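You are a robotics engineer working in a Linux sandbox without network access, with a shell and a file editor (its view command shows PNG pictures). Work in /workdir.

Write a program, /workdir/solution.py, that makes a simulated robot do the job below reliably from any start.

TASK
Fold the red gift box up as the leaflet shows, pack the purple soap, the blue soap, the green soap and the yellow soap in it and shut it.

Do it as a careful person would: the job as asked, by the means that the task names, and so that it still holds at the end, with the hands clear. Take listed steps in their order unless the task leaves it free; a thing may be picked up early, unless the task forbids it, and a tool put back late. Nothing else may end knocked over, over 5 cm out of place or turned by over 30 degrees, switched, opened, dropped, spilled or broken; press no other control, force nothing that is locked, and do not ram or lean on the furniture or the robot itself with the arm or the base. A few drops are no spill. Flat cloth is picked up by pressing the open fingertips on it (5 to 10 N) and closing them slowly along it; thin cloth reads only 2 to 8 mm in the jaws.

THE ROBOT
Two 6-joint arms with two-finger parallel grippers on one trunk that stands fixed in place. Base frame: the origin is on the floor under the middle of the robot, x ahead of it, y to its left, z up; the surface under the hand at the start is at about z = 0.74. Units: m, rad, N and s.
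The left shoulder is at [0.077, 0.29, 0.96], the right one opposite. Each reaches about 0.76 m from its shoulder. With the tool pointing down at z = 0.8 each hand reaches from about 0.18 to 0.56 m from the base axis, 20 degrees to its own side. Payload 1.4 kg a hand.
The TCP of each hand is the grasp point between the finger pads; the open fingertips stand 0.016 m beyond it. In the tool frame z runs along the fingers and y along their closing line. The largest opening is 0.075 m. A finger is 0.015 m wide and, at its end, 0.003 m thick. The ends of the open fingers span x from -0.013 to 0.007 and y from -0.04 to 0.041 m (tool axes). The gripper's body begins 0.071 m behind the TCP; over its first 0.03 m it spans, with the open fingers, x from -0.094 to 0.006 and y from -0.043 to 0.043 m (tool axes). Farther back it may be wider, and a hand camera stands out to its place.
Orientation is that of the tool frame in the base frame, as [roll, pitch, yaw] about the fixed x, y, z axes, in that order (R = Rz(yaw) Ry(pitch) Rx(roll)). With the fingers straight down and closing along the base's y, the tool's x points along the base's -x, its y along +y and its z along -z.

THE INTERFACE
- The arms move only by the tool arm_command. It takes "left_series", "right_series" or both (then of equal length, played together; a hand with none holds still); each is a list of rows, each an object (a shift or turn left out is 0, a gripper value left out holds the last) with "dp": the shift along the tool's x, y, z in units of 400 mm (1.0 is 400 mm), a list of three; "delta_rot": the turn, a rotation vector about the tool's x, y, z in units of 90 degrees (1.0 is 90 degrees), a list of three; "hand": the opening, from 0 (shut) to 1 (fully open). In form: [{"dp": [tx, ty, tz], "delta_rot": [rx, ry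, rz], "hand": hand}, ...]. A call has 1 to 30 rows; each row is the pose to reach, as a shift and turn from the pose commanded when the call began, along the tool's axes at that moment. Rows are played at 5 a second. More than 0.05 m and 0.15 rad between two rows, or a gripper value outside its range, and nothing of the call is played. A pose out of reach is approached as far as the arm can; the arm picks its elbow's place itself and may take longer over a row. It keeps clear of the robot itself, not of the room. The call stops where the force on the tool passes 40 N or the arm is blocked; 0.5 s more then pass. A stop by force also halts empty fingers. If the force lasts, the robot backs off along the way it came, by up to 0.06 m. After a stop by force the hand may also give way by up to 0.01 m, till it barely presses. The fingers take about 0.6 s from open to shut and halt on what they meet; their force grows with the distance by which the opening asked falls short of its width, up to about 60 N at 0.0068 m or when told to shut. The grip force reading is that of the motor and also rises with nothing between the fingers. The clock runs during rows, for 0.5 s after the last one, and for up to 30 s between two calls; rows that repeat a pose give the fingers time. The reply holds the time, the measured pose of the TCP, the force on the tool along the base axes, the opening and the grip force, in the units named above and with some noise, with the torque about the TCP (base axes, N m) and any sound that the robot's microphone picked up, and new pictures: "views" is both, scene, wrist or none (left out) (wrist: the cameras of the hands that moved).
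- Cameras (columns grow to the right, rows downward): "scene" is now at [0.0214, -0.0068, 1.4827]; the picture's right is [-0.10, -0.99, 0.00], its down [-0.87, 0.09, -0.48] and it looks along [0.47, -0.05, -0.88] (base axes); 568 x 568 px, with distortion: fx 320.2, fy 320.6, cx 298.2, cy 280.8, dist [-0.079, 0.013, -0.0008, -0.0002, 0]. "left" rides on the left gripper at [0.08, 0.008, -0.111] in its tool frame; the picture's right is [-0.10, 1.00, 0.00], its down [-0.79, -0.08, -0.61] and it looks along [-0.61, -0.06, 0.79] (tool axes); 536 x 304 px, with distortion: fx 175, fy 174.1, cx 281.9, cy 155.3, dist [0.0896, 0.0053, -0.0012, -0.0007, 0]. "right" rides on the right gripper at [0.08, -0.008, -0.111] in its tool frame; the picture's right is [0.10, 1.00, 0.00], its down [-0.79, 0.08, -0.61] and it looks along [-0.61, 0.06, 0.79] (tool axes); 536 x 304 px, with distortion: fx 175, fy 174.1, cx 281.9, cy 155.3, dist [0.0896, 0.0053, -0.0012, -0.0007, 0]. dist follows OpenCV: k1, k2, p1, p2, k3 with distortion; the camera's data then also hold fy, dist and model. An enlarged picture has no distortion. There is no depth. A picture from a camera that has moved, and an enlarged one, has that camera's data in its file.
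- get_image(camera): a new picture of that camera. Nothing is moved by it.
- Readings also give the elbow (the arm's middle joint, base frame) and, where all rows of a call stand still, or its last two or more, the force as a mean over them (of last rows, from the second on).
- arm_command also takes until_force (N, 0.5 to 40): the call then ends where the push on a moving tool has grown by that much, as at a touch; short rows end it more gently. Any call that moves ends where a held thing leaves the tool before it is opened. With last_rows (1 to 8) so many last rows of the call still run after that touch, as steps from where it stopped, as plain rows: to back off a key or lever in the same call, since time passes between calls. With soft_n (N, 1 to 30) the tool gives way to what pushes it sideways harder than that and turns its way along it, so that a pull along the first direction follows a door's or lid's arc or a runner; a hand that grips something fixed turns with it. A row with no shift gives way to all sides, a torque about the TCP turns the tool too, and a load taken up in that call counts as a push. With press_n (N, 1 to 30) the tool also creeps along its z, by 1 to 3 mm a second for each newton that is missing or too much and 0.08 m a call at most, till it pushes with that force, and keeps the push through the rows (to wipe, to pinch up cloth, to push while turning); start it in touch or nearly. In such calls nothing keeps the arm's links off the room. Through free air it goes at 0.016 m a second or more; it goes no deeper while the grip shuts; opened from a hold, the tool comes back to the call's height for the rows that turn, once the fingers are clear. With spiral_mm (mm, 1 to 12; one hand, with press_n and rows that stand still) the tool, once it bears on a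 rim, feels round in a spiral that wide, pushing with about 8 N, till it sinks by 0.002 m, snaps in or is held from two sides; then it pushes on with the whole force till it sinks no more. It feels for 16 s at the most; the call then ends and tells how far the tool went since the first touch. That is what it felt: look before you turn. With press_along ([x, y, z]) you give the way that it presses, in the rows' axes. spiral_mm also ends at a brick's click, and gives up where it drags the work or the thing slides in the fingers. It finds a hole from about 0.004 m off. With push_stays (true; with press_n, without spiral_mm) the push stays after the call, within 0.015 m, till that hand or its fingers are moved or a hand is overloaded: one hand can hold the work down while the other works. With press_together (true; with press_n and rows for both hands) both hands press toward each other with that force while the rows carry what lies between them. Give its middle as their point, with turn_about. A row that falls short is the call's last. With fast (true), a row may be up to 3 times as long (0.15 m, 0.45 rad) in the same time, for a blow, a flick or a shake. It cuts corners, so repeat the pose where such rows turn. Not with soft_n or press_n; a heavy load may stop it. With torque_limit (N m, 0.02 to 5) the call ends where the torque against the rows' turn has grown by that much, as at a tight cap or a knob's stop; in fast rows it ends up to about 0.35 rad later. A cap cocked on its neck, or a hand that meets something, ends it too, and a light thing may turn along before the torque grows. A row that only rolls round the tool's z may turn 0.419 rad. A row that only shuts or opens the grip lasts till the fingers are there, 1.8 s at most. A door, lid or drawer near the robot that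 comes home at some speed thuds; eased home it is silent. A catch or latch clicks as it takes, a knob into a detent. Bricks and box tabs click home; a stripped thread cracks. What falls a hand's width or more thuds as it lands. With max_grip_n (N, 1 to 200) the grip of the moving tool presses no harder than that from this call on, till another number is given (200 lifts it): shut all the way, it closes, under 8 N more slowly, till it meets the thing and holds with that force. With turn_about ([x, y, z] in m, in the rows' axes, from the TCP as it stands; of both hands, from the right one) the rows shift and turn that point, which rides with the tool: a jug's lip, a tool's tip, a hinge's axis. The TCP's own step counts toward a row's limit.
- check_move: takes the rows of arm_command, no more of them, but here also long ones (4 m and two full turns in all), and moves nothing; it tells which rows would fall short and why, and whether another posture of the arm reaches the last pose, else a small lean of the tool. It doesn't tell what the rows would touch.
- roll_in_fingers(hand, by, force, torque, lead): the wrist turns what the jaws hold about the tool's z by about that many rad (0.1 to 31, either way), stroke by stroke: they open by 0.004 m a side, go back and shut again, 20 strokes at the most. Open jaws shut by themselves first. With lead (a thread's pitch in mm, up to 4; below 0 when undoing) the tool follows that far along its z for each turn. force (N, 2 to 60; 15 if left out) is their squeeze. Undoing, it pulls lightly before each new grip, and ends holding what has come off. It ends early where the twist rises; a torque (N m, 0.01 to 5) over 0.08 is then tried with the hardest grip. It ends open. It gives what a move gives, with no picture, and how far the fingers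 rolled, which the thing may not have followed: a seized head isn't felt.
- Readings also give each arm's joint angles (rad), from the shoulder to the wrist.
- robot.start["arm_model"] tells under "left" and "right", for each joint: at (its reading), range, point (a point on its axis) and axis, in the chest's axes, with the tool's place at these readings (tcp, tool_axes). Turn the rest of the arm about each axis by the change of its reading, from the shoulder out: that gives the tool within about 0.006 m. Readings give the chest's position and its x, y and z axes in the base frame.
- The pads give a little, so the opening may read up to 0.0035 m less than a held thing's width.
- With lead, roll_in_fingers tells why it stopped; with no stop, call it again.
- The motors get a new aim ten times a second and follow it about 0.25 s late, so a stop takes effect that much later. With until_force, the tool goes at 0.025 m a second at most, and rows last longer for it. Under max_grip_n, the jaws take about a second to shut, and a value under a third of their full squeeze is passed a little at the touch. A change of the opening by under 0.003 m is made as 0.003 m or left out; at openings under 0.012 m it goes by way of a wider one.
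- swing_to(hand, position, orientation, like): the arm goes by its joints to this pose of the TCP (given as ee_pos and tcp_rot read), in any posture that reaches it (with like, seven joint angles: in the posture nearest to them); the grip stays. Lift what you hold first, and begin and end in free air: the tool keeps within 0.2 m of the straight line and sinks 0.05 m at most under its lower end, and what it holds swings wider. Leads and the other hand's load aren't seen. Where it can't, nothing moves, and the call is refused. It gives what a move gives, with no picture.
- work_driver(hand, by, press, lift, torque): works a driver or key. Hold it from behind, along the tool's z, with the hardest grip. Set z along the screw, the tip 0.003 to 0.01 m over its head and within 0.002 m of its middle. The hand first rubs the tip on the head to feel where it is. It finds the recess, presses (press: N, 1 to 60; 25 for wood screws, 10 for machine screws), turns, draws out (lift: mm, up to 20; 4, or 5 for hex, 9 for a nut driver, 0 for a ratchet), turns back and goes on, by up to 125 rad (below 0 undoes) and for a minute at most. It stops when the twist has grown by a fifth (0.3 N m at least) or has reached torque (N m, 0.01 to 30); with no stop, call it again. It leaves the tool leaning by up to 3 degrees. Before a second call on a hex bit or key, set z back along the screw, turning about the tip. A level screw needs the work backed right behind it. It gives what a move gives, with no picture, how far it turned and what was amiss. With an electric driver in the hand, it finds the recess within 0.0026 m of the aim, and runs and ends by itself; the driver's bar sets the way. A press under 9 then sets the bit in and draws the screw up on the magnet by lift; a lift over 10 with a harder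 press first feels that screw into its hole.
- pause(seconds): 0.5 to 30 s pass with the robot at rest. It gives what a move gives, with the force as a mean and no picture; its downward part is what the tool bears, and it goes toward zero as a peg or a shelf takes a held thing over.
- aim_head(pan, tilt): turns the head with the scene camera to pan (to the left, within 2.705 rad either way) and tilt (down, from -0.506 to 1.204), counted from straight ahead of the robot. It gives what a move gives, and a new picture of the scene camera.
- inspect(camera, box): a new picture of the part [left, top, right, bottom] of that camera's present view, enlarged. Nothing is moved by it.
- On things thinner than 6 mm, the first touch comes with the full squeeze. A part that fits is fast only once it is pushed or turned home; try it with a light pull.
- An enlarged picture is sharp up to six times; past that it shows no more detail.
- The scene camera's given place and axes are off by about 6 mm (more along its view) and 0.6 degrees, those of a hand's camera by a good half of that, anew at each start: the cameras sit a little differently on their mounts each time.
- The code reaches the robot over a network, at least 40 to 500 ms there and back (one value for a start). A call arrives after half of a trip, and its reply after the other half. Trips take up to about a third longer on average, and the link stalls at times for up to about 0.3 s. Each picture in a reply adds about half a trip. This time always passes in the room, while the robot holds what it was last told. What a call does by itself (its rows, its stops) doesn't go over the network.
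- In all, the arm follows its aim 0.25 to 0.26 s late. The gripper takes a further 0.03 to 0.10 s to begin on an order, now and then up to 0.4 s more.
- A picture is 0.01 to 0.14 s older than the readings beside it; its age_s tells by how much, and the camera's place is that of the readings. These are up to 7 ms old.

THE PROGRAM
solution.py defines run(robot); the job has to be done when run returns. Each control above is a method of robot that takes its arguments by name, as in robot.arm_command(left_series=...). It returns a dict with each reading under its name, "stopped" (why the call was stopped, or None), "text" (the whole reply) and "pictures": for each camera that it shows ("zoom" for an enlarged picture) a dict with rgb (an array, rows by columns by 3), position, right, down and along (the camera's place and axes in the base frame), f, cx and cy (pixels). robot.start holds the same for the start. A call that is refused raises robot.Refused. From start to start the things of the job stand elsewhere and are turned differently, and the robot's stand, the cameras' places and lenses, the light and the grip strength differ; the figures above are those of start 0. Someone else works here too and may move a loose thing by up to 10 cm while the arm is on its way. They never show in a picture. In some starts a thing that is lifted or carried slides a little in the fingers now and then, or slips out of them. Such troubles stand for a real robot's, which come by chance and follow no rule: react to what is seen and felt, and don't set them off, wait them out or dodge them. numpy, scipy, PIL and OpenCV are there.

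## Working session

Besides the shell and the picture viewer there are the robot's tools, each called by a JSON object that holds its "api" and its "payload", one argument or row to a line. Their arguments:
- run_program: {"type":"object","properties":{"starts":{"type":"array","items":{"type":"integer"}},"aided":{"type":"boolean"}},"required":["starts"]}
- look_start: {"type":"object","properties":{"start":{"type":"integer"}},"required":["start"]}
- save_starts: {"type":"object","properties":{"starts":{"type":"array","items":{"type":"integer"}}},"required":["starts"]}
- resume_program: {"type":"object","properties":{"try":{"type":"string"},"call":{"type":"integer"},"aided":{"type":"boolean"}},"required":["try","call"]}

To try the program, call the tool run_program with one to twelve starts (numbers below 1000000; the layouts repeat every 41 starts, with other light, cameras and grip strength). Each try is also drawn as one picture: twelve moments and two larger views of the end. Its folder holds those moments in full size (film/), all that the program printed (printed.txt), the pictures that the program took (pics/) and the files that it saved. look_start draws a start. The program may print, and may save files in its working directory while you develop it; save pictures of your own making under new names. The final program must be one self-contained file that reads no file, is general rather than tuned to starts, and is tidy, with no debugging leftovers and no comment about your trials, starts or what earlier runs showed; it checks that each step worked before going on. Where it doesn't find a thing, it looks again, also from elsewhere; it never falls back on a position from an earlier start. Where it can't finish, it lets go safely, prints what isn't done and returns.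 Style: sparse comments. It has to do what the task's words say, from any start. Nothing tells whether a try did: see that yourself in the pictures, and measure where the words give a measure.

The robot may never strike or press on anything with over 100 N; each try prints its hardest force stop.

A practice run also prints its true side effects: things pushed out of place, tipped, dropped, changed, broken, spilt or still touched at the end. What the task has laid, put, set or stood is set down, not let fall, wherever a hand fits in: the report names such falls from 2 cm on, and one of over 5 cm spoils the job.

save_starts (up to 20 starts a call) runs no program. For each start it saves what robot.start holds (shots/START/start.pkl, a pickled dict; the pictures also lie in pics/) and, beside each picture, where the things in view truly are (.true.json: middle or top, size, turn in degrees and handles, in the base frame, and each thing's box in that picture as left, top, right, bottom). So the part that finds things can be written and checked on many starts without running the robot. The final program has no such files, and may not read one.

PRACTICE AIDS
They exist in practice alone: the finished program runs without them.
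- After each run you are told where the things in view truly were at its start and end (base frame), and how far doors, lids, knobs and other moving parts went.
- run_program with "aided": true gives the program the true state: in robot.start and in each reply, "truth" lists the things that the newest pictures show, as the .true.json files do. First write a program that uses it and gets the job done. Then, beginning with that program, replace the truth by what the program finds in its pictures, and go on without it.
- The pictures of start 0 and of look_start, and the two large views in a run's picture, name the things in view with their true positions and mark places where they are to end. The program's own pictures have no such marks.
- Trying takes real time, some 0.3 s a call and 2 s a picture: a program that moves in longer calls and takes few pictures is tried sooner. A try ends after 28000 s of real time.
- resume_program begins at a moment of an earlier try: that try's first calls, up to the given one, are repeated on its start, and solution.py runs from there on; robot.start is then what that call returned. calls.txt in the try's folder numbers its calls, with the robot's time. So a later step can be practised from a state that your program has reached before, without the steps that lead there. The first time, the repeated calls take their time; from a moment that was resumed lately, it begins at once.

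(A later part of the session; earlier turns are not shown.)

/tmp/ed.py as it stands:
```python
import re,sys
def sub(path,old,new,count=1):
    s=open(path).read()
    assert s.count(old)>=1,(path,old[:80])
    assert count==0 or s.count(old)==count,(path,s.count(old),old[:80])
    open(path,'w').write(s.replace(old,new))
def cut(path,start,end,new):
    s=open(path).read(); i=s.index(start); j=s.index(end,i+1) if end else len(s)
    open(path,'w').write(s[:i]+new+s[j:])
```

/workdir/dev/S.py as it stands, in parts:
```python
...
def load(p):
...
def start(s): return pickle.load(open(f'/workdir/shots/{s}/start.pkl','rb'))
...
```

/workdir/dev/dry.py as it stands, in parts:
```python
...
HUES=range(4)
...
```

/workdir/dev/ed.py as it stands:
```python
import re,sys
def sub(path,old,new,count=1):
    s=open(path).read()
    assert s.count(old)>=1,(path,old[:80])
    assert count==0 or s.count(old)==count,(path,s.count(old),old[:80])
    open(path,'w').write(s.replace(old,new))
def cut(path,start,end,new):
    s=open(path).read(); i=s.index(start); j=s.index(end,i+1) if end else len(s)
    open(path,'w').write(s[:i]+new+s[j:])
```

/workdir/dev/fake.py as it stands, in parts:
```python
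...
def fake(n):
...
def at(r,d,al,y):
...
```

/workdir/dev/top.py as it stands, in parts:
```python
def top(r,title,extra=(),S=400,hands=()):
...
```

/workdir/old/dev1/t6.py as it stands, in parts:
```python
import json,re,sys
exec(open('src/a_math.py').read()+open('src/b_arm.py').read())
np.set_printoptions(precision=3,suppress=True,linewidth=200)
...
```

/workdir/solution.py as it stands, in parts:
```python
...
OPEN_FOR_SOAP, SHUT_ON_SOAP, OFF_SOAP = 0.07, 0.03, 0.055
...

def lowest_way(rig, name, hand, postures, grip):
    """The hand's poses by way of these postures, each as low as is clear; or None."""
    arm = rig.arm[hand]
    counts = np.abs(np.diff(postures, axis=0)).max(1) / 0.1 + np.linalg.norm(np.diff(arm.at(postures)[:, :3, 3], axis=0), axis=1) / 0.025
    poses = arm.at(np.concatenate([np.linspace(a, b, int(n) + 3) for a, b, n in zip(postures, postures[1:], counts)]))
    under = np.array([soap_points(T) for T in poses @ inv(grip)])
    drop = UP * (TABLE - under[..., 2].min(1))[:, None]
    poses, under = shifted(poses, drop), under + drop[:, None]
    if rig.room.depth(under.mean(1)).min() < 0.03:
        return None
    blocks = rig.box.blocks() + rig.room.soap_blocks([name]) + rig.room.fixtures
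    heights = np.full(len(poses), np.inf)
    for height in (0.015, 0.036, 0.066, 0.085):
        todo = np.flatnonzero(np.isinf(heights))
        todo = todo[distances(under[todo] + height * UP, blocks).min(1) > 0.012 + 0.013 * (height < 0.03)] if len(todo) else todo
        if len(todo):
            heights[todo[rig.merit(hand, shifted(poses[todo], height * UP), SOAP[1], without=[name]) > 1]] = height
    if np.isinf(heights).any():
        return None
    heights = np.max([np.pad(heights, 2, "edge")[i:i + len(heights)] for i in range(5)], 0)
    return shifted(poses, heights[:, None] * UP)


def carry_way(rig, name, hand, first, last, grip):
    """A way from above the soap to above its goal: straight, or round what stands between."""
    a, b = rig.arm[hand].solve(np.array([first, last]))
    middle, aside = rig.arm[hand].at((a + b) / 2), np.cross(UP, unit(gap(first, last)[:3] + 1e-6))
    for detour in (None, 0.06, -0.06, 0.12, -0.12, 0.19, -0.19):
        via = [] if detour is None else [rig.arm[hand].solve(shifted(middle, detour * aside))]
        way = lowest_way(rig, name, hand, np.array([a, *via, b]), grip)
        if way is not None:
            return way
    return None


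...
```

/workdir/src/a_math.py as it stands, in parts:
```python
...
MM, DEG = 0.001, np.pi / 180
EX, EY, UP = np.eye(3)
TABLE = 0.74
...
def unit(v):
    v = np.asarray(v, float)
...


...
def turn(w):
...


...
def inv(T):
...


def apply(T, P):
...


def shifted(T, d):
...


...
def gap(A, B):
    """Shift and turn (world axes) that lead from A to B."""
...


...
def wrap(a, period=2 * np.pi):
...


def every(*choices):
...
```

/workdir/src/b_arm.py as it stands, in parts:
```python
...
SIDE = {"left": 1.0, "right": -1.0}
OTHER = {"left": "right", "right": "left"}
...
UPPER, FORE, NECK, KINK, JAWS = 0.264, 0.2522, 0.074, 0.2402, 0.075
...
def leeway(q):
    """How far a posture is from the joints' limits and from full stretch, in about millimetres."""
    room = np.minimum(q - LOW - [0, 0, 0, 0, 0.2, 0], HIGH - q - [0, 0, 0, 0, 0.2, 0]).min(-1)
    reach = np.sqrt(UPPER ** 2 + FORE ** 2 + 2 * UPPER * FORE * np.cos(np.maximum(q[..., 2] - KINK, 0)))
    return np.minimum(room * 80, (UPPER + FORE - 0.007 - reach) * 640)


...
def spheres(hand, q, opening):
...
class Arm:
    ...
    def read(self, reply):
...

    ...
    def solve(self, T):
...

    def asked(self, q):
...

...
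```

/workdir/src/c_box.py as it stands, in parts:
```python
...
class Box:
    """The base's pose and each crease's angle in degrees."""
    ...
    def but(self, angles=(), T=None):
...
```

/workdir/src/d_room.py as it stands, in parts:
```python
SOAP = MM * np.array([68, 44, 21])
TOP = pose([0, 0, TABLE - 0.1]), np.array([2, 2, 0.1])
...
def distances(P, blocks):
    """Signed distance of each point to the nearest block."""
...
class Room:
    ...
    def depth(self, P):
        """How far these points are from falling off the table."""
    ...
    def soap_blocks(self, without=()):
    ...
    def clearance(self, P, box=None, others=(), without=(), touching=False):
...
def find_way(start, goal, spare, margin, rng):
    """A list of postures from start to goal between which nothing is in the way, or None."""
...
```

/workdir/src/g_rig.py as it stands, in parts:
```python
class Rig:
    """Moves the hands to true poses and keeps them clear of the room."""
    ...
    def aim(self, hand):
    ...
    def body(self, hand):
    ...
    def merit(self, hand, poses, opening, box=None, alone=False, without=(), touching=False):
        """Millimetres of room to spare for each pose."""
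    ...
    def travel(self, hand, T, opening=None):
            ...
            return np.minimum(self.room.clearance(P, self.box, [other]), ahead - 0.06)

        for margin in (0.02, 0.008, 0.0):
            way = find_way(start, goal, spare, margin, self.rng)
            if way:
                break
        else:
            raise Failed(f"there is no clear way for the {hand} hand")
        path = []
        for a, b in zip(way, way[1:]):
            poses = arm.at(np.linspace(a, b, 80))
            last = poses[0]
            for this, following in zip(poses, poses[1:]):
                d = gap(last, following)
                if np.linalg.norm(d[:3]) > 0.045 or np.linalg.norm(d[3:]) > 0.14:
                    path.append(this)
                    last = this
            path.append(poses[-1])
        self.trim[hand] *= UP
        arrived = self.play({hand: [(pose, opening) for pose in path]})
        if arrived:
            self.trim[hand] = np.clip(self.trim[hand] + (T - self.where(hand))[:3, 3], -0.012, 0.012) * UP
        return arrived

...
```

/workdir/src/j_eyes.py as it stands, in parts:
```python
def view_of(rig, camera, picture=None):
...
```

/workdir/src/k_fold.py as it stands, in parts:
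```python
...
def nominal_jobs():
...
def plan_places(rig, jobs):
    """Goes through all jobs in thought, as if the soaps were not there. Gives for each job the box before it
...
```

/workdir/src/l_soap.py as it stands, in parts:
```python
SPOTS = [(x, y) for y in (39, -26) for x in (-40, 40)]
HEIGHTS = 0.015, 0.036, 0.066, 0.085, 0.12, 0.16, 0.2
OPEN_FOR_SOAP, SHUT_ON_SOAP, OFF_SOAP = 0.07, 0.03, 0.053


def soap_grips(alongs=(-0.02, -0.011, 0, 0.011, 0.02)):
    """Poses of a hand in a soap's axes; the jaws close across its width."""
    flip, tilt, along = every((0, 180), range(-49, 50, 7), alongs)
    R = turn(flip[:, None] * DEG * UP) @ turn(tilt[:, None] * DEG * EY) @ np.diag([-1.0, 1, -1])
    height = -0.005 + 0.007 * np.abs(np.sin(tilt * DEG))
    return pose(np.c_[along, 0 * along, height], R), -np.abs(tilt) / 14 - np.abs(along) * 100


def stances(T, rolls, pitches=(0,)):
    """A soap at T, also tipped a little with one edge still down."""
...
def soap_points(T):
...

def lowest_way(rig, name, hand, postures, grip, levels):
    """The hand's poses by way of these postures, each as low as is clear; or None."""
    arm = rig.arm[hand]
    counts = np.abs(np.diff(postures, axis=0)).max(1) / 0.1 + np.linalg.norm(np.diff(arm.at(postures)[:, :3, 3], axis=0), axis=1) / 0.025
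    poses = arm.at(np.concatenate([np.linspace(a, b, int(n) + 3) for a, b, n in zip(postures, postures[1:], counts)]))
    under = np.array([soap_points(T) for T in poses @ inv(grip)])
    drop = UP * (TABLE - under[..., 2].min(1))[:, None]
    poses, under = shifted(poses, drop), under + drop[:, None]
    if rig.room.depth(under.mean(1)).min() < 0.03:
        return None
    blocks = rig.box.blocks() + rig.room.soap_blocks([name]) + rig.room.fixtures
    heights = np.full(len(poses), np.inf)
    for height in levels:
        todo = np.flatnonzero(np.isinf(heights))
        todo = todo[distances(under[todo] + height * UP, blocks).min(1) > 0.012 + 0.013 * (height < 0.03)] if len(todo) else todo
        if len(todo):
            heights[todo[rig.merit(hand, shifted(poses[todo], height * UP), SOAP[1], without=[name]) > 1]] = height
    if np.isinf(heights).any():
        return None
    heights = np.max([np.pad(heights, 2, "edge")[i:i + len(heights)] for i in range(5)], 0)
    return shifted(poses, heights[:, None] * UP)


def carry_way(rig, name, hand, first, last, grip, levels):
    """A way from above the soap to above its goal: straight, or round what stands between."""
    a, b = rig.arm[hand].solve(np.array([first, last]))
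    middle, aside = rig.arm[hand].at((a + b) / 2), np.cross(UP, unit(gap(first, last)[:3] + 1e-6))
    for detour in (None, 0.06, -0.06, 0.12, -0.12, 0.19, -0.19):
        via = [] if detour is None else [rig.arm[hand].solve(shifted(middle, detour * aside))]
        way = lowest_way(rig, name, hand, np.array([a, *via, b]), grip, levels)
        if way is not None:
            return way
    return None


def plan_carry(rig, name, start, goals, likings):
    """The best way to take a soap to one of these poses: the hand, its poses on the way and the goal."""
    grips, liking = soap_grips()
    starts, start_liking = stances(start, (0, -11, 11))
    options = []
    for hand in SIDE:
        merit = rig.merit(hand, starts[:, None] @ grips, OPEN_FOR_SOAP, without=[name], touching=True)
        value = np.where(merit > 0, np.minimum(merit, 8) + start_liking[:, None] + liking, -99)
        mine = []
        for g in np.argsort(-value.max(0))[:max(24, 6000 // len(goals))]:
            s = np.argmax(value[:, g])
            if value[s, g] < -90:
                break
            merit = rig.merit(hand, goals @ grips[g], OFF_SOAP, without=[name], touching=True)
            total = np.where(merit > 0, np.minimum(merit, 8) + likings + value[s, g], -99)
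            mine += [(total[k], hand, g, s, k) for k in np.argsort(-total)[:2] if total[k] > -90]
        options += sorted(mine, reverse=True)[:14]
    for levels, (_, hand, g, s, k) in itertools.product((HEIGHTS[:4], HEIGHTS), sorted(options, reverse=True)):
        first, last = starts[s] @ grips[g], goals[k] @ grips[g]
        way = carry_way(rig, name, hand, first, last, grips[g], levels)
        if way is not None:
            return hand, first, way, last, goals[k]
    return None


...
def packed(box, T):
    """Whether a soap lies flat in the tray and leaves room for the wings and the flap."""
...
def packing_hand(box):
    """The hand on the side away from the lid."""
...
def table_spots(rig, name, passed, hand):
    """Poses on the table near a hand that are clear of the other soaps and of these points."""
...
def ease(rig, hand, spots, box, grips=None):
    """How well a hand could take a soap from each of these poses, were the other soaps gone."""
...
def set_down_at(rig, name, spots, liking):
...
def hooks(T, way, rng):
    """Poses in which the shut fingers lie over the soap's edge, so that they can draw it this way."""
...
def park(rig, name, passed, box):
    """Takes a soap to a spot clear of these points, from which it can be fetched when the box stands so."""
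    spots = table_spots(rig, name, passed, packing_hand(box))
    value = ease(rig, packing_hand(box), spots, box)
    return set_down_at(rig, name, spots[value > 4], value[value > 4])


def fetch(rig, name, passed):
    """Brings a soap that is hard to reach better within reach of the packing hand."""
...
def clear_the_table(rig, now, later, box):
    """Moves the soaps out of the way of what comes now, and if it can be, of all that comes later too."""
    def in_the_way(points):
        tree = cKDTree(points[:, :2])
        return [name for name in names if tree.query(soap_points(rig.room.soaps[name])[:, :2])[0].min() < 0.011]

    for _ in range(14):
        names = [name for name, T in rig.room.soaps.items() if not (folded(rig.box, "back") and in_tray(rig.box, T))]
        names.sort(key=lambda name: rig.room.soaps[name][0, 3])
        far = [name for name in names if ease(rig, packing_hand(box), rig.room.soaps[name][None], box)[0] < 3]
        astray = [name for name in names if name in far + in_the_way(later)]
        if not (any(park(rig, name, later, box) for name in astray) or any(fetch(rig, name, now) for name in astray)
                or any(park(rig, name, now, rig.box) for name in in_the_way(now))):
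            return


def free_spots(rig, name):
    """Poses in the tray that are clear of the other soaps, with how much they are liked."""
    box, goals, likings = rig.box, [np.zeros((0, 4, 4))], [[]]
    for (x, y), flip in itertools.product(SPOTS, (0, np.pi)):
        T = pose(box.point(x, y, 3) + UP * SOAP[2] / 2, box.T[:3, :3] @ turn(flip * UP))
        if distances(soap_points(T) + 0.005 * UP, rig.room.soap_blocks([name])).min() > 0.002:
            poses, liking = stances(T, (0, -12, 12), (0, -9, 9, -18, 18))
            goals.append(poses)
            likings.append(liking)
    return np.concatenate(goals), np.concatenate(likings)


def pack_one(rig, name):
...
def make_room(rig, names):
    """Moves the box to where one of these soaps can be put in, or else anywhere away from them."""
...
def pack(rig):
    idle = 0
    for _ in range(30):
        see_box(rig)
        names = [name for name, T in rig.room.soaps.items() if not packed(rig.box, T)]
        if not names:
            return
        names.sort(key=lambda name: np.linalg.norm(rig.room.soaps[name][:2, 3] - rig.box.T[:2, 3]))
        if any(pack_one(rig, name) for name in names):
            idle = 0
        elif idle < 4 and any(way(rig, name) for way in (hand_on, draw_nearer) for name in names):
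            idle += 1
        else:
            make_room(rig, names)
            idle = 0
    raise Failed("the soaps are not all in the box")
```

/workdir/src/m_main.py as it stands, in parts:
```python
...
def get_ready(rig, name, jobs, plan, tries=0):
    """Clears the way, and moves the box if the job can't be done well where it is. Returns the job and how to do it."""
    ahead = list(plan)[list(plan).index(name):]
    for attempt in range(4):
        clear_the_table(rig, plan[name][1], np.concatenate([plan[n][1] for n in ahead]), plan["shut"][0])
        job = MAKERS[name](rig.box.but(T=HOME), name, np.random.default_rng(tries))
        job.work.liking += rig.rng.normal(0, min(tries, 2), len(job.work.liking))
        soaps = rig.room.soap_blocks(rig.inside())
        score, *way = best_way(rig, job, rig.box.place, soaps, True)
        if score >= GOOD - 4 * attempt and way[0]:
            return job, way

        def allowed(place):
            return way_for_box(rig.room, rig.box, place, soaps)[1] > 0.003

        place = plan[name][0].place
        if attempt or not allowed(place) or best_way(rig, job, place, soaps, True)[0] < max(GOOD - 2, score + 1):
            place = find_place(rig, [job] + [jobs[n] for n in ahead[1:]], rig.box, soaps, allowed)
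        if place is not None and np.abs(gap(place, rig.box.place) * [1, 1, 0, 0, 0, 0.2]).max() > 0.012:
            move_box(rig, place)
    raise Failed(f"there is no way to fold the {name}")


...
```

```bash
cd /workdir; export OMP_NUM_THREADS=1 OPENBLAS_NUM_THREADS=1; cat > dev/t51.py <<'E'
exec(open('/workdir/dev/fake.py').read())
exec(open('/workdir/dev/top.py').read())
for n,name,pl in((34,3,(120,180)),(20,0,(95,225))):
    r=fake(n); room,T,A=pickle.load(open(f'/tmp/dry{n}.pkl','rb')); r.room=room; r.box=Box(T,A)
    for h in SIDE: r.asked[h]=r.arm[h].at([-1.4,-0.45,1.8,1.42,np.pi/2,0])
    print(n,{k:round(v) for k,v in A.items()})
    for k,S in room.soaps.items(): print(k,(apply(inv(T),S[:3,3])*1e3).round(),round(wrap(gap(T,S)[5])/DEG))
    goals,lk=free_spots(r,name); print(len(goals),np.unique((apply(inv(T),goals[:,:3,3])[:,:2]*1e3).round(),axis=0))
    grips,liking=soap_grips(); flip,tilt,along=every((0,180),range(-49,50,7),(-0.02, -0.011, 0, 0.011, 0.02))
    for h in SIDE:
        m=r.merit(h,goals[:,None]@grips,OFF_SOAP,None,True,[name],True); print(h,(m>0).sum(),m.max())
        b=m.max(0); print([(int(flip[g]),int(tilt[g]),along[g],round(b[g],1)) for g in np.argsort(-b)[:10]])
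        m=r.merit(h,room.soaps[name]@grips,OPEN_FOR_SOAP,None,True,[name],True); print(' start',[(int(flip[g]),int(tilt[g]),along[g],round(m[g],1)) for g in np.argsort(-m)[:6]])
E
python dev/t51.py
```

```text
34 {'front': 89, 'rim': 85, 'inner': 94, 'back': 29, 'lid': 43, 'flap': 68, 'side+': 89, 'front ear+': 90, 'back ear+': 96, 'wing+': 96, 'side-': 89, 'front ear-': 90, 'back ear-': 96, 'wing-': 96}
0 [-40. -26.  12.] -180
1 [ 40. -26.  12.] -180
2 [-40.  39.  12.] -180
3 [125. 229.   9.] 169
30 [[40. 39.]]
left 264 14.244519507982158
[(0, -42, np.float64(-0.011), np.float64(14.2)), (180, -42, np.float64(0.011), np.float64(14.2)), (180, -49, np.float64(0.011), np.float64(12.0)), (0, -49, np.float64(-0.011), np.float64(12.0)), (0, -35, np.float64(-0.02), np.float64(12.0)), (180, -35, np.float64(0.02), np.float64(12.0)), (180, -42, np.float64(0.02), np.float64(11.0)), (0, -42, np.float64(-0.02), np.float64(11.0)), (180, -7, np.float64(-0.02), np.float64(10.9)), (0, -7, np.float64(0.02), np.float64(10.9))]
 start [(0, -42, np.float64(-0.02), np.float64(24.5)), (0, -42, np.float64(-0.011), np.float64(24.5)), (0, -35, np.float64(-0.02), np.float64(23.8)), (0, -7, np.float64(0.02), np.float64(21.8)), (0, -7, np.float64(0.011), np.float64(20.9)), (0, -7, np.float64(0.0), np.float64(20.8))]
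right 0 -4.47996860475584
[(0, 42, np.float64(0.0), np.float64(-4.5)), (180, 42, np.float64(0.0), np.float64(-4.5)), (180, 42, np.float64(0.011), np.float64(-4.5)), (0, 42, np.float64(-0.011), np.float64(-4.5)), (0, 42, np.float64(-0.02), np.float64(-4.5)), (180, 42, np.float64(0.02), np.float64(-4.5)), (180, 49, np.float64(-0.011), np.float64(-4.5)), (0, 49, np.float64(0.011), np.float64(-4.5)), (0, 21, np.float64(0.02), np.float64(-4.5)), (180, 21, np.float64(-0.02), np.float64(-4.5))]
 start [(180, 0, np.float64(-0.011), np.float64(29.5)), (180, 0, np.float64(-0.02), np.float64(29.5)), (180, 7, np.float64(0.0), np.float64(27.4)), (180, 7, np.float64(-0.02), np.float64(27.4)), (180, 7, np.float64(0.011), np.float64(27.4)), (180, 7, np.float64(-0.011), np.float64(27.4))]
20 {'front': 89, 'rim': 85, 'inner': 94, 'back': 29, 'lid': 43, 'flap': 68, 'side+': 89, 'front ear+': 90, 'back ear+': 96, 'wing+': 96, 'side-': 89, 'front ear-': 90, 'back ear-': 96, 'wing-': 96}
0 [-253.   67.    9.] 63
1 [-40.  39.  12.] 0
2 [ 40. -26.  12.] -178
3 [-40. -26.  12.] -180
30 [[40. 39.]]
left 446 17.467364912318672
[(0, -28, np.float64(-0.02), np.float64(17.5)), (180, -28, np.float64(0.02), np.float64(17.5)), (180, -28, np.float64(0.011), np.float64(15.0)), (0, -28, np.float64(-0.011), np.float64(15.0)), (0, -35, np.float64(-0.011), np.float64(14.8)), (180, -35, np.float64(0.011), np.float64(14.8)), (180, -21, np.float64(0.02), np.float64(14.5)), (0, -21, np.float64(-0.02), np.float64(14.5)), (0, -42, np.float64(-0.011), np.float64(14.2)), (180, -42, np.float64(0.011), np.float64(14.2))]
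 start [(180, 21, np.float64(0.011), np.float64(-4.5)), (180, 21, np.float64(0.02), np.float64(-4.5)), (180, 14, np.float64(-0.02), np.float64(-4.5)), (180, 14, np.float64(-0.011), np.float64(-4.5)), (180, 14, np.float64(0.0), np.float64(-4.5)), (180, 14, np.float64(0.011), np.float64(-4.5))]
right 0 -4.479945599145125
[(0, 49, np.float64(0.0), np.float64(-4.5)), (180, 49, np.float64(0.0), np.float64(-4.5)), (180, 49, np.float64(-0.02), np.float64(-4.5)), (0, 49, np.float64(0.02), np.float64(-4.5)), (0, 49, np.float64(-0.011), np.float64(-4.5)), (180, 49, np.float64(0.011), np.float64(-4.5)), (180, 42, np.float64(-0.011), np.float64(-4.5)), (0, 42, np.float64(0.011), np.float64(-4.5)), (0, 49, np.float64(0.011), np.float64(-4.5)), (180, 49, np.float64(-0.011), np.float64(-4.5))]
 start [(180, 7, np.float64(-0.02), np.float64(-4.5)), (180, 7, np.float64(-0.011), np.float64(-4.5)), (180, 7, np.float64(0.0), np.float64(-4.5)), (180, 7, np.float64(0.011), np.float64(-4.5)), (180, 7, np.float64(0.02), np.float64(-4.5)), (180, -42, np.float64(-0.02), np.float64(-4.5))]
```

```bash
cd /workdir; export OMP_NUM_THREADS=1 OPENBLAS_NUM_THREADS=1; cat > dev/t52.py <<'E'
exec(open('/workdir/dev/fake.py').read())
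n,name=34,3
r=fake(n); room,T,A=pickle.load(open(f'/tmp/dry{n}.pkl','rb')); r.room=room; r.box=Box(T,A)
r.scene=view_of(r,"scene",r.robot.start["pictures"]["scene"])
Rig.where=lambda s,h:s.aim(h)
for h in SIDE: r.asked[h]=r.arm[h].at([-1.4,-0.45,1.8,1.42,np.pi/2,0])
old=lowest_way; C=[0]
def lowest_way(rig,name,hand,postures,grip,levels):
    w=old(rig,name,hand,postures,grip,levels)
    if len(levels)>4 and C[0]<7:
        C[0]+=1
        arm = rig.arm[hand]; poses = arm.at(np.concatenate([np.linspace(a, b, 8) for a, b in zip(postures, postures[1:])]))
        under = np.array([soap_points(T) for T in poses @ inv(grip)])
        drop = UP * (TABLE - under[..., 2].min(1))[:, None]
        poses, under = shifted(poses, drop), under + drop[:, None]
        blocks = rig.box.blocks() + rig.room.soap_blocks([name]) + rig.room.fixtures
        print(hand,w is not None,'depth',rig.room.depth(under.mean(1)).min().round(3),postures[0],postures[-1])
        if C[0]<3:
          for h in levels: print('  ',h,(distances(under+h*UP,blocks).min(1)*1e3).round(),rig.merit(hand,shifted(poses,h*UP),SOAP[1],without=[name]).round())
    return w
g,l=free_spots(r,name); print(plan_carry(r,name,room.soaps[name],g,l) is not None)
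E
python dev/t52.py
```

```text
left False depth 0.042 [ 0.785  0.769  1.668  0.338  1.571 -0.   ] [ 0.325  1.154  0.899  0.777  1.286 -0.18 ]
   0.015 [82. 58. 33. 10. -1. -1.  5. 12.] [ 14. -11. -36. -38. -21. -17.   9.  12.]
   0.036 [76. 52. 27.  1. -1. -1.  3. 15.] [  8. -17. -32. -38. -20. -11.  12.  10.]
   0.066 [67. 43. 19. -0.  6. -1. 10. 23.] [  8. -14. -23. -30. -20.  -2.  13.   7.]
   0.085 [61. 37. 14.  3.  0. -0. 16. 39.] [  9. -10. -23. -24. -20.  -1.  10.   4.]
   0.12 [51. 26.  3. -1.  4.  1. 27. 56.] [ 19.  -3.  -7.  -3. -10.   8.   3.  -2.]
   0.16 [38. 14.  3.  0.  9. 11. 39. 68.] [33.  7. -5. -0. -7.  1. -4. -4.]
   0.2 [40. 22.  4.  3.  1. 23. 52. 80.] [33. 23.  9.  5. -3. -4. -4. -4.]
left False depth 0.025 [ 0.785  0.769  1.668  0.338  1.571 -0.   ] [ 0.325  1.154  0.899  0.777  1.286 -0.18 ]
   0.015 [82. 67. 52. 37. 22. 10.  2.  3.  3. -0. -1.  3. -0.  1.  1. 12.] [ 14.  -3. -20. -18. -23. -22. -24. -24. -24. -12. -13.  -4.  -6.   1.   0.  12.]
   0.036 [76. 61. 46. 31. 16.  0.  1. -1. -1. -0. -0.  3. -0.  1.  1. 15.] [  8.  -9. -25. -19. -21. -25. -25. -24. -24. -10.  -9.  -3.  -0.   5.   3.  10.]
   0.066 [67. 52. 37. 22.  6.  2. -1. -0. -0.  7.  3.  5.  5. 17. 19. 23.] [  8.  -7. -18. -21. -23. -17. -21. -13. -13.  -4.  -8.  -3.   9.  19.  13.   7.]
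   0.085 [61. 46. 31. 16.  0.  1. -1.  1.  1.  8.  3.  5. 10. 22. 33. 39.] [  9.  -7. -11. -15. -10. -15. -11.  -7.  -7.  -5.  -5.  -1.  13.  16.  10.   4.]
   0.12 [51. 35. 20.  5.  2. -0. -1.  2.  2.  9.  1. 11. 21. 33. 44. 56.] [19.  5. -2. -7. -3.  7.  4.  3.  3. -1.  2.  9. 17. 10.  3. -2.]
   0.16 [38. 23.  8.  2. -0. -1.  1.  3.  3.  9. 10. 22. 33. 45. 56. 68.] [33. 21. 17. 11. 12. 21. 19. 18. 18. 12. 12. 15.  7.  0. -4. -4.]
   0.2 [40. 27. 16.  6.  2.  4.  8.  7.  7. 13. 24. 36. 46. 58. 68. 80.] [33. 33. 32. 30. 29. 30. 30. 30. 30. 20. 12.  3. -4. -4. -4. -4.]
left False depth 0.042 [ 0.785  0.769  1.668  0.338  1.571 -0.   ] [ 0.325  1.154  0.899  0.777  1.286 -0.18 ]
left False depth -0.033 [ 0.785  0.769  1.668  0.338  1.571 -0.   ] [ 0.325  1.154  0.899  0.777  1.286 -0.18 ]
left False depth 0.042 [ 0.785  0.769  1.668  0.338  1.571 -0.   ] [ 0.325  1.154  0.899  0.777  1.286 -0.18 ]
left False depth -0.101 [ 0.785  0.769  1.668  0.338  1.571 -0.   ] [ 0.325  1.154  0.899  0.777  1.286 -0.18 ]
left False depth 0.042 [ 0.785  0.769  1.668  0.338  1.571 -0.   ] [ 0.325  1.154  0.899  0.777  1.286 -0.18 ]
False
```

```bash
cd /workdir; export OMP_NUM_THREADS=1 OPENBLAS_NUM_THREADS=1; cat > dev/t53.py <<'E'
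exec(open('/workdir/dev/fake.py').read())
exec(open('/workdir/dev/top.py').read())
import time
Rig.where=lambda s,h:s.aim(h)
JOBS=nominal_jobs(); ims=[]
for n in map(int,sys.argv[1:]):
    r=fake(n)
    for h in SIDE: r.asked[h]=r.arm[h].at([-1.4,-0.45,1.8,1.42,np.pi/2,0])
    f=f'/tmp/plan{n}.pkl'
    if not os.path.exists(f): pickle.dump({k:((b.T,b.angles),p) for k,(b,p) in plan_places(r,JOBS).items()},open(f,'wb'))
    plan={k:(Box(*b),p) for k,(b,p) in pickle.load(open(f,'rb')).items()}
    S=400; im=top(r,str(n),[plan['shut'][0],plan['back'][0]],S); px=lambda P:np.int32(np.c_[(np.asarray(P)[...,0].ravel()-0.02)*S,(0.62-np.asarray(P)[...,1].ravel())*S])
    later=np.concatenate([p for _,p in plan.values()])
    for p in px(later[::3]): cv2.circle(im,tuple(p),0,(0,0,0),1)
    soaps=r.room.soaps; r.room.soaps={}; sp=table_spots(r,0,later,'left'); v=ease(r,'left',sp,plan['shut'][0])
    for T,e in zip(sp,v):
        if e>4: cv2.circle(im,tuple(px(T[:3,3])[0]),2,(0,200,0) if e>9 else (0,200,255),-1)
    ims.append(im[40:400,60:])
cv2.imwrite('/workdir/pics/m%s.png'%sys.argv[1],np.hstack(ims))
E
(python dev/t53.py 34 20 3 15 16 & python dev/t53.py 25 29 31 33 36; wait); python -c "
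import cv2,numpy as np
cv2.imwrite('pics/m.png',np.vstack([cv2.imread('pics/m34.png'),cv2.imread('pics/m25.png')]))"
```

```text
Traceback (most recent call last):
  File "/workdir/dev/t53.py", line 11, in <module>
    plan={k:(Box(*b),p) for k,(b,p) in pickle.load(open(f,'rb')).items()}
                                       ^^^^^^^^^^^^^^^^^^^^^^^^^^^^^^^
AttributeError: 'list' object has no attribute 'items'
Traceback (most recent call last):
  File "/workdir/dev/t53.py", line 11, in <module>
    plan={k:(Box(*b),p) for k,(b,p) in pickle.load(open(f,'rb')).items()}
                                       ^^^^^^^^^^^^^^^^^^^^^^^^^^^^^^^
AttributeError: 'list' object has no attribute 'items'
[ WARN:0@0.005] global loadsave.cpp:275 findDecoder imread_('pics/m34.png'): can't open/read file: check file path/integrity
[ WARN:0@0.005] global loadsave.cpp:275 findDecoder imread_('pics/m25.png'): can't open/read file: check file path/integrity
Traceback (most recent call last):
  File "<string>", line 3, in <module>
    cv2.imwrite('pics/m.png',np.vstack([cv2.imread('pics/m34.png'),cv2.imread('pics/m25.png')]))
    ~~~~~~~~~~~^^^^^^^^^^^^^^^^^^^^^^^^^^^^^^^^^^^^^^^^^^^^^^^^^^^^^^^^^^^^^^^^^^^^^^^^^^^^^^^^^
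cv2.error: OpenCV(4.12.0) :-1: error: (-5:Bad argument) in function 'imwrite'
> Overload resolution failed:
>  - img data type = object is not supported
>  - Expected Ptr<cv::UMat> for argument 'img'
```

View /workdir/pics/m.png

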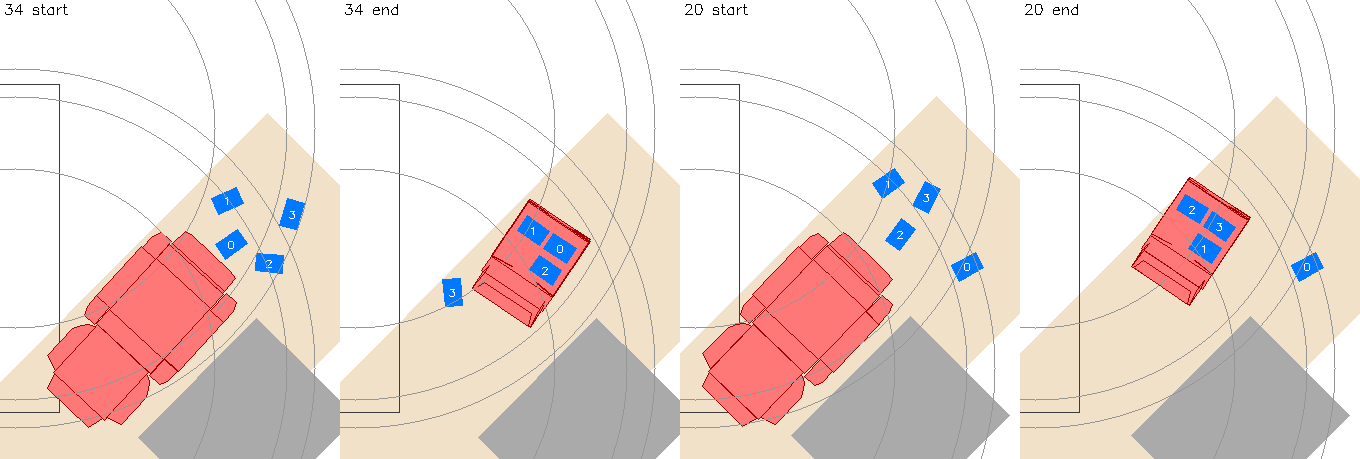

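```bash
cd /workdir; export OMP_NUM_THREADS=1 OPENBLAS_NUM_THREADS=1; rm -f /tmp/plan*.pkl; (python dev/t53.py 34 20 3 15 16 & python dev/t53.py 25 29 31 33 36; wait); python -c "
import cv2,numpy as np
cv2.imwrite('pics/m.png',np.vstack([cv2.imread('pics/m34.png'),cv2.imread('pics/m25.png')]))"
```

```text
(no output)
```

View /workdir/pics/m.png

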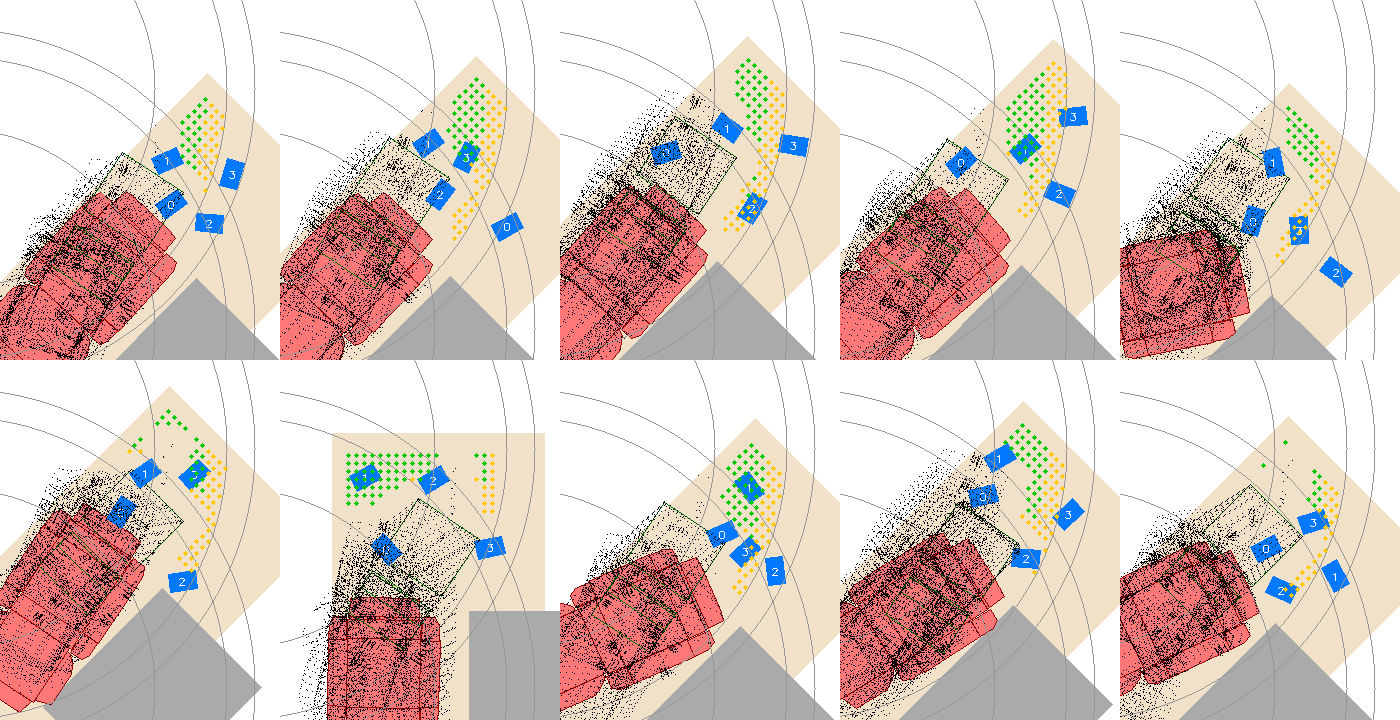

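```bash
cd /workdir; export OMP_NUM_THREADS=1 OPENBLAS_NUM_THREADS=1; cat > /tmp/e.py <<'E'
exec(open('/workdir/dev/ed.py').read())
p='src/l_soap.py'
sub(p,'def lowest_way(rig, name, hand, postures, grip, levels):','def lowest_way(rig, name, hand, postures, grip):')
sub(p,'for height in levels:','for height in (0.015, 0.036, 0.066, 0.085):')
sub(p,'def carry_way(rig, name, hand, first, last, grip, levels):','def low_way(rig, name, hand, first, last, grip):')
sub(p,'np.array([a, *via, b]), grip, levels)','np.array([a, *via, b]), grip)')
sub(p,'HEIGHTS = 0.015, 0.036, 0.066, 0.085, 0.12, 0.16, 0.2\n','')
sub(p,'''    for levels, (_, hand, g, s, k) in itertools.product((HEIGHTS[:4], HEIGHTS), sorted(options, reverse=True)):
        first, last = starts[s] @ grips[g], goals[k] @ grips[g]
        way = carry_way(rig, name, hand, first, last, grips[g], levels)
        if way is not None:
            return hand, first, way, last, goals[k]
''','''    options.sort(reverse=True)
    for find, (_, hand, g, s, k) in [(low_way, option) for option in options] + [(any_way, option) for option in options[:4]]:
        first, last = starts[s] @ grips[g], goals[k] @ grips[g]
        way = find(rig, name, hand, first, last, grips[g])
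        if way is not None:
            return hand, first, way, last, goals[k]
''')
sub(p,'def plan_carry(','''def any_way(rig, name, hand, first, last, grip):
    """A way over the table that may rise higher."""
    arm, room, other = rig.arm[hand], rig.room, rig.body(OTHER[hand])
    blocks = [TOP] + rig.box.blocks() + room.soap_blocks([name]) + room.fixtures

    def spare(q):
        P = np.array([soap_points(T) for T in arm.at(q) @ inv(grip)])
        return np.minimum.reduce([room.clearance(spheres(hand, q, SOAP[1]), rig.box, [other], [name]),
                                  distances(P, blocks).min(1) - 0.012, room.depth(P.mean(1)) - 0.02])

    ends = arm.solve(shifted(np.array([first, last]), 0.04 * UP))
    way = spare(ends).min() > 0 and leeway(arm.asked(ends)).min() > 0 and find_way(*ends, spare, 0.005, rig.rng)
    return np.array(poses_along(arm, way, 0.03)) if way else None


def plan_carry(''')
sub(p,'alongs=(-0.02, -0.011, 0, 0.011, 0.02)','alongs=(-0.026, -0.02, -0.011, 0, 0.011, 0.02, 0.026)')
sub(p,'range(-49, 50, 7)','range(-56, 57, 7)')
sub(p,'''    value = ease(rig, packing_hand(box), spots, box)
    return set_down_at(rig, name, spots[value > 4], value[value > 4])
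''','''    value = ease(rig, packing_hand(box), spots, box)
    spots, value = spots[value > 4], value[value > 4]
    blocked = (np.linalg.norm(spots[:, None, :2, 3] - spots[:, :2, 3], axis=-1) < 0.08).sum(1)
    return set_down_at(rig, name, spots, value - 7 * blocked / max(len(spots), 1))
''')
p='src/g_rig.py'
cut(p,'''        path = []
        for a, b in zip(way, way[1:]):''','''        self.trim[hand] *= UP''','')
sub(p,'for pose in path]})','for pose in poses_along(arm, way, 0.045)]})')
p='src/d_room.py'
open(p,'a').write('''def poses_along(arm, way, step):
    path = []
    for a, b in zip(way, way[1:]):
        poses = arm.at(np.linspace(a, b, 80))
        last = poses[0]
        for this, following in zip(poses, poses[1:]):
            d = gap(last, following)
            if np.linalg.norm(d[:3]) > step or np.linalg.norm(d[3:]) > 0.14:
                path.append(this)
                last = this
        path.append(poses[-1])
    return path
''')
sub(p,'    return None\n\n\ndef poses_along' if '    return None\n\n\ndef poses_along' in open(p).read() else '    return None\ndef poses_along','    return None\n\n\ndef poses_along')
p='src/l_soap.py'
sub(p,'return np.array(poses_along(arm, way, 0.03)) if way else None','return np.array([arm.at(ends[0])] + poses_along(arm, way, 0.03)) if way else None')
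p='src/m_main.py'
sub(p,'''        clear_the_table(rig, plan[name][1], np.concatenate([plan[n][1] for n in ahead]), plan["shut"][0])
''','''        if name != "shut":
            later = np.concatenate([plan[n][1] for n in ahead[:-1]])
            clear_the_table(rig, plan[name][1], later, plan["shut"][0].but(T=plan["back"][0].T))
''')
E
python /tmp/e.py; tail -20 src/d_room.py | head -8; (V=1 timeout 500 python dev/dry.py 34 > /tmp/a.txt 2>&1 &  V=1 timeout 500 python dev/dry.py 20 > /tmp/b.txt 2>&1; wait); cat /tmp/a.txt /tmp/b.txt
```

```text
            short = way[:1]
            while len(way) > 1:
                way = way[next(i for i in range(len(way) - 1, 0, -1) if i == 1 or free(way[0], way[i])):]
                short.append(way[0])
            return short
    return None


34 p1L(42,326) p0L(142,346) p2L(42,406) drag[145,-90] side+L side-R fe+L tow[95,-135] fe-L tow[95,45] frontL frontL be+R be-R tow[95,180] wing+L wing-R flapR lidR backR PK1L PK0L PK2L tow[95,225] tow[95,270] tow[95,225] hookL80/65 hookL80/42 hookL20/40 PK3L backR OK | 327 51s
20 p1L(42,389) p2R(262,249) p3R(242,349) side+L side-R fe+L tow[95,-45] fe-L tow[95,135] frontL frontL be+R be-R tow[95,225] wing+L wing-R flapR lidR backR PK2L PK1L PK3L tow[95,270] tow[95,315] tow[95,360] tow[95,315] tow[95,360] tow[95,315] tow[95,360] tow[95,315] tow[95,360] tow[95,315] tow[95,360] tow[95,315] tow[95,360] tow[95,315] tow[95,360] tow[95,315] tow[95,360] tow[95,315] tow[95,360] tow[95,315] tow[95,360] tow[95,315] tow[95,360] tow[95,315] tow[95,360] tow[95,315] tow[95,360] FAILED the soaps are not all in the box | 354 110s
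```

```bash
cd /workdir; export OMP_NUM_THREADS=1 OPENBLAS_NUM_THREADS=1; cat > dev/t54.py <<'E'
exec(open('/workdir/dev/fake.py').read())
Rig.where=lambda s,h:s.aim(h)
grips,liking=soap_grips(); flip,tilt,along=every((0,180),range(-56,57,7),(-0.026,-0.02, -0.011, 0, 0.011, 0.02,0.026))
for n in range(41):
    r=fake(n)
    for h in SIDE: r.asked[h]=r.arm[h].at([-1.4,-0.45,1.8,1.42,np.pi/2,0])
    S=dict(r.room.soaps)
    for k,T in S.items():
        st,_=stances(T,(0,-11,11)); r.room.soaps={k:T}
        M={h:r.merit(h,st[:,None]@grips,OPEN_FOR_SOAP,None,True,[k],True).max(0) for h in SIDE}
        if max(m.max() for m in M.values())<8:
            o=''
            for h in SIDE:
                d=T[:2,3]-[0.06,0.3*SIDE[h]]; g=np.argmax(M[h]); rel=wrap(np.arctan2(T[1,0],T[0,0])-np.arctan2(d[1],d[0]),np.pi)/DEG
                way=-unit(np.r_[d,0]); hk=[]
                for a in(-45,-20,0,20,45):
                    P=hooks(T,turn(a*DEG*UP)@way,r.rng); hk.append(round(r.merit(h,P,0,without=[k]).max()))
                o+=' | %s d%.0f rel%4.0f m%5.1f t%3d a%3d hook%s'%(h[0],np.linalg.norm(d)*1e3,rel,M[h][g],tilt[g],along[g]*1e3,hk)
            print(n,k,o)
E
python dev/t54.py
```

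```text
3 2  | l d664 rel  85 m -4.5 t 56 a 20 hook[18, 18, 19, 18, 18] | r d662 rel  31 m  5.7 t-35 a-26 hook[18, 18, 18, 18, 18]
4 1  | l d647 rel -71 m -4.5 t 42 a 11 hook[18, 18, 19, 18, 18] | r d760 rel  59 m -4.5 t 21 a 26 hook[-4, -4, -4, -4, -4]
7 3  | l d625 rel -75 m -4.5 t 42 a 26 hook[18, 18, 18, 18, 18] | r d752 rel  55 m -4.5 t 28 a-26 hook[-3, -4, -4, -4, -4]
8 0  | l d594 rel  89 m -4.5 t 56 a  0 hook[18, 18, 18, 18, 18] | r d747 rel  37 m -4.5 t 21 a-26 hook[-1, -4, -4, -4, -4]
15 2  | l d710 rel  -1 m  7.7 t-49 a 26 hook[-3, 1, 0, 1, 5] | r d740 rel -50 m -4.5 t 14 a-26 hook[-2, -4, -3, 0, -1]
16 2  | l d796 rel  -4 m -4.5 t  7 a-26 hook[-4, -4, -4, -4, -4] | r d665 rel -51 m  6.3 t-49 a-26 hook[18, 18, 18, 18, 18]
16 3  | l d662 rel -54 m  2.4 t-49 a-26 hook[18, 18, 18, 18, 18] | r d609 rel  69 m  4.7 t-49 a 26 hook[18, 18, 18, 18, 19]
18 3  | l d686 rel -73 m -4.5 t 42 a 26 hook[17, 18, 18, 18, 18] | r d659 rel  54 m  5.7 t-49 a 26 hook[18, 18, 18, 18, 18]
20 0  | l d763 rel  56 m -4.5 t 21 a 11 hook[-4, -4, -4, -4, -4] | r d725 rel   9 m  0.4 t-49 a 26 hook[-2, 0, -1, 0, 0]
20 3  | l d603 rel  80 m -4.5 t 56 a-11 hook[18, 18, 19, 18, 18] | r d717 rel  27 m  0.7 t-49 a-26 hook[11, 3, -1, 0, 0]
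24 1  | l d633 rel -85 m -4.5 t 56 a-11 hook[18, 19, 19, 18, 18] | r d699 rel  42 m -1.6 t-49 a-26 hook[18, 18, 9, 9, 15]
25 2  | l d658 rel  39 m -0.2 t-42 a 11 hook[18, 18, 18, 18, 18] | r d626 rel -17 m -0.2 t-42 a 26 hook[3, 7, 9, 8, 0]
28 3  | l d570 rel  83 m  7.0 t-28 a 20 hook[18, 19, 19, 18, 18] | r d709 rel  29 m  4.7 t-49 a-26 hook[12, 5, 1, 3, 7]
31 2  | l d718 rel -59 m -4.5 t 21 a-26 hook[4, -2, 1, 7, 7] | r d712 rel  72 m -4.5 t 42 a 11 hook[10, 9, 9, 6, 5]
33 3  | l d701 rel  58 m -4.5 t 21 a  0 hook[16, 14, 12, 11, 12] | r d808 rel  11 m -4.5 t 14 a-26 hook[-4, -4, -4, -4, -4]
34 3  | l d723 rel -88 m -4.5 t 56 a-20 hook[0, -1, 1, 0, 0] | r d790 rel  46 m -4.5 t 14 a-26 hook[-4, -4, -4, -4, -4]
36 1  | l d724 rel -36 m -0.6 t-56 a 26 hook[2, -1, 0, -2, 7] | r d707 rel -85 m -4.5 t 56 a-26 hook[8, 10, 9, 10, 11]
40 3  | l d652 rel -83 m -4.5 t 56 a-11 hook[18, 18, 19, 18, 18] | r d707 rel  45 m -2.8 t-56 a-26 hook[16, 14, 5, 7, 10]
```

```bash
cd /workdir; export OMP_NUM_THREADS=1 OPENBLAS_NUM_THREADS=1; cat > /tmp/e.py <<'E'
exec(open('/workdir/dev/ed.py').read())
sub('src/b_arm.py','(UPPER + FORE - 0.007 - reach) * 640','(UPPER + FORE - 0.0035 - reach) * 480')
p='src/l_soap.py'
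cut(p,'''        astray = [name for name in names if name in far''','''def free_spots''','''        if not (any(any(park(rig, name, later, box) for name in group) or any(fetch(rig, name, now) for name in group)
                    for group in (far, in_the_way(later))) or any(park(rig, name, now, rig.box) for name in in_the_way(now))):
            return


''')
sub(p,'''    idle = 0
    for _ in range(30):''','''    idle = 0
    while idle < 14:''')
sub(p,'''        if any(pack_one(rig, name) for name in names):
            idle = 0
        elif idle < 4 and any(way(rig, name) for way in (hand_on, draw_nearer) for name in names):
            idle += 1
        else:
            make_room(rig, names)
            idle = 0
''','''        if not any(pack_one(rig, name) for name in names):
            if idle % 5 == 4 or not any(way(rig, name) for way in (hand_on, draw_nearer) for name in names):
                make_room(rig, names)
                idle += 4 - idle % 5
        idle = 0 if sum(not packed(rig.box, T) for T in rig.room.soaps.values()) < min(len(names), least) else idle + 1
        least = min(len(names), least)
''')
sub(p,'''    idle = 0
    while idle < 14:''','''    idle, least = 0, len(HUES)
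    while idle < 16:''')
E
python /tmp/e.py; (V=1 timeout 550 python dev/dry.py 34 31 15 33 > /tmp/a.txt 2>&1 &  V=1 timeout 550 python dev/dry.py 20 36 16 25 > /tmp/b.txt 2>&1; wait); cat /tmp/a.txt /tmp/b.txt
```

```text
34 p0L(42,406) p2L(102,486) hookL80/65 hookL30/40 p1L(62,326) hookL20/40 drag[145,-90] side+L side-R fe+L tow[95,-135] fe-L tow[120,-135] frontL frontL be-R tow[95,180] be+R wing+L wing-R flapR lidR backR PK1L PK0L PK2L hookL70/40 PK3L backR OK | 326 56s
31 p3R(42,320) hookR80/60 p2L(42,480) p0L(142,340) side+L side-R fe+L tow[95,-45] fe-L frontL frontL be-R tow[95,180] be+R wing+L wing-R flapR lidR backR PK3L PK0L PK1L PK2L backR OK | 292 29s
15 p2L(42,329) p0L(42,409) drag[145,-45] side+L side-R fe+L tow[95,-90] fe-L tow[95,-45] frontL frontL be-R tow[95,180] be+R wing+L wing-R flapR lidR backR PK2L PK1L PK0L PK3L backR OK | 289 46s
33 p2L(42,497) hookL80/53 p3L(142,497) p0L(162,397) p1L(322,257) drag[145,-45] side+L side-R fe+L tow[95,-45] fe-L tow[95,180] frontL tow[170,45] frontL be+R be-R tow[170,180] wing+L wing-R tow[170,180] flapR lidR backR PK1L PK0L PK3L PK2L backR OK | 314 60s
20 p2L(42,449) p3R(262,249) p0R(242,349) p1L(42,369) side+L side-R fe+L tow[95,-45] fe-L tow[95,-0] frontL frontL be-R tow[95,225] be+R wing+L wing-R flapR lidR backR PK1L PK3L PK0L PK2L backR OK | 294 37s
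36 p0L(42,413) p2L(302,273) hookR20/58 hookL80/60 p1L(102,493) p3L(302,353) side+L tow[145,0] side-R fe+L tow[95,0] fe-L tow[95,45] frontL frontL be-R tow[145,270] be+R wing+L wing-R flapR lidR backR PK2L PK0L PK3L PK1L backR OK | 310 59s
16 p3R(262,320) hookR70/45 p2R(242,420) p0L(42,480) p1L(122,540) drag[120,45] side+L tow[120,45] side-R fe+L tow[95,45] fe-L tow[95,90] frontL frontL be-R tow[95,315] be+R wing+L wing-R flapR lidR backR PK3L PK0L PK2R PK1L backR OK | 316 63s
25 hookL80/41 p2L(42,379) p0L(42,479) p1L(122,479) drag[145,90] side+L side-R fe+L tow[95,45] fe-L frontL frontL be-R tow[170,225] be+R wing+L wing-R flapR lidR backR PK3L PK2L PK1L PK0L backR OK | 302 35s
```

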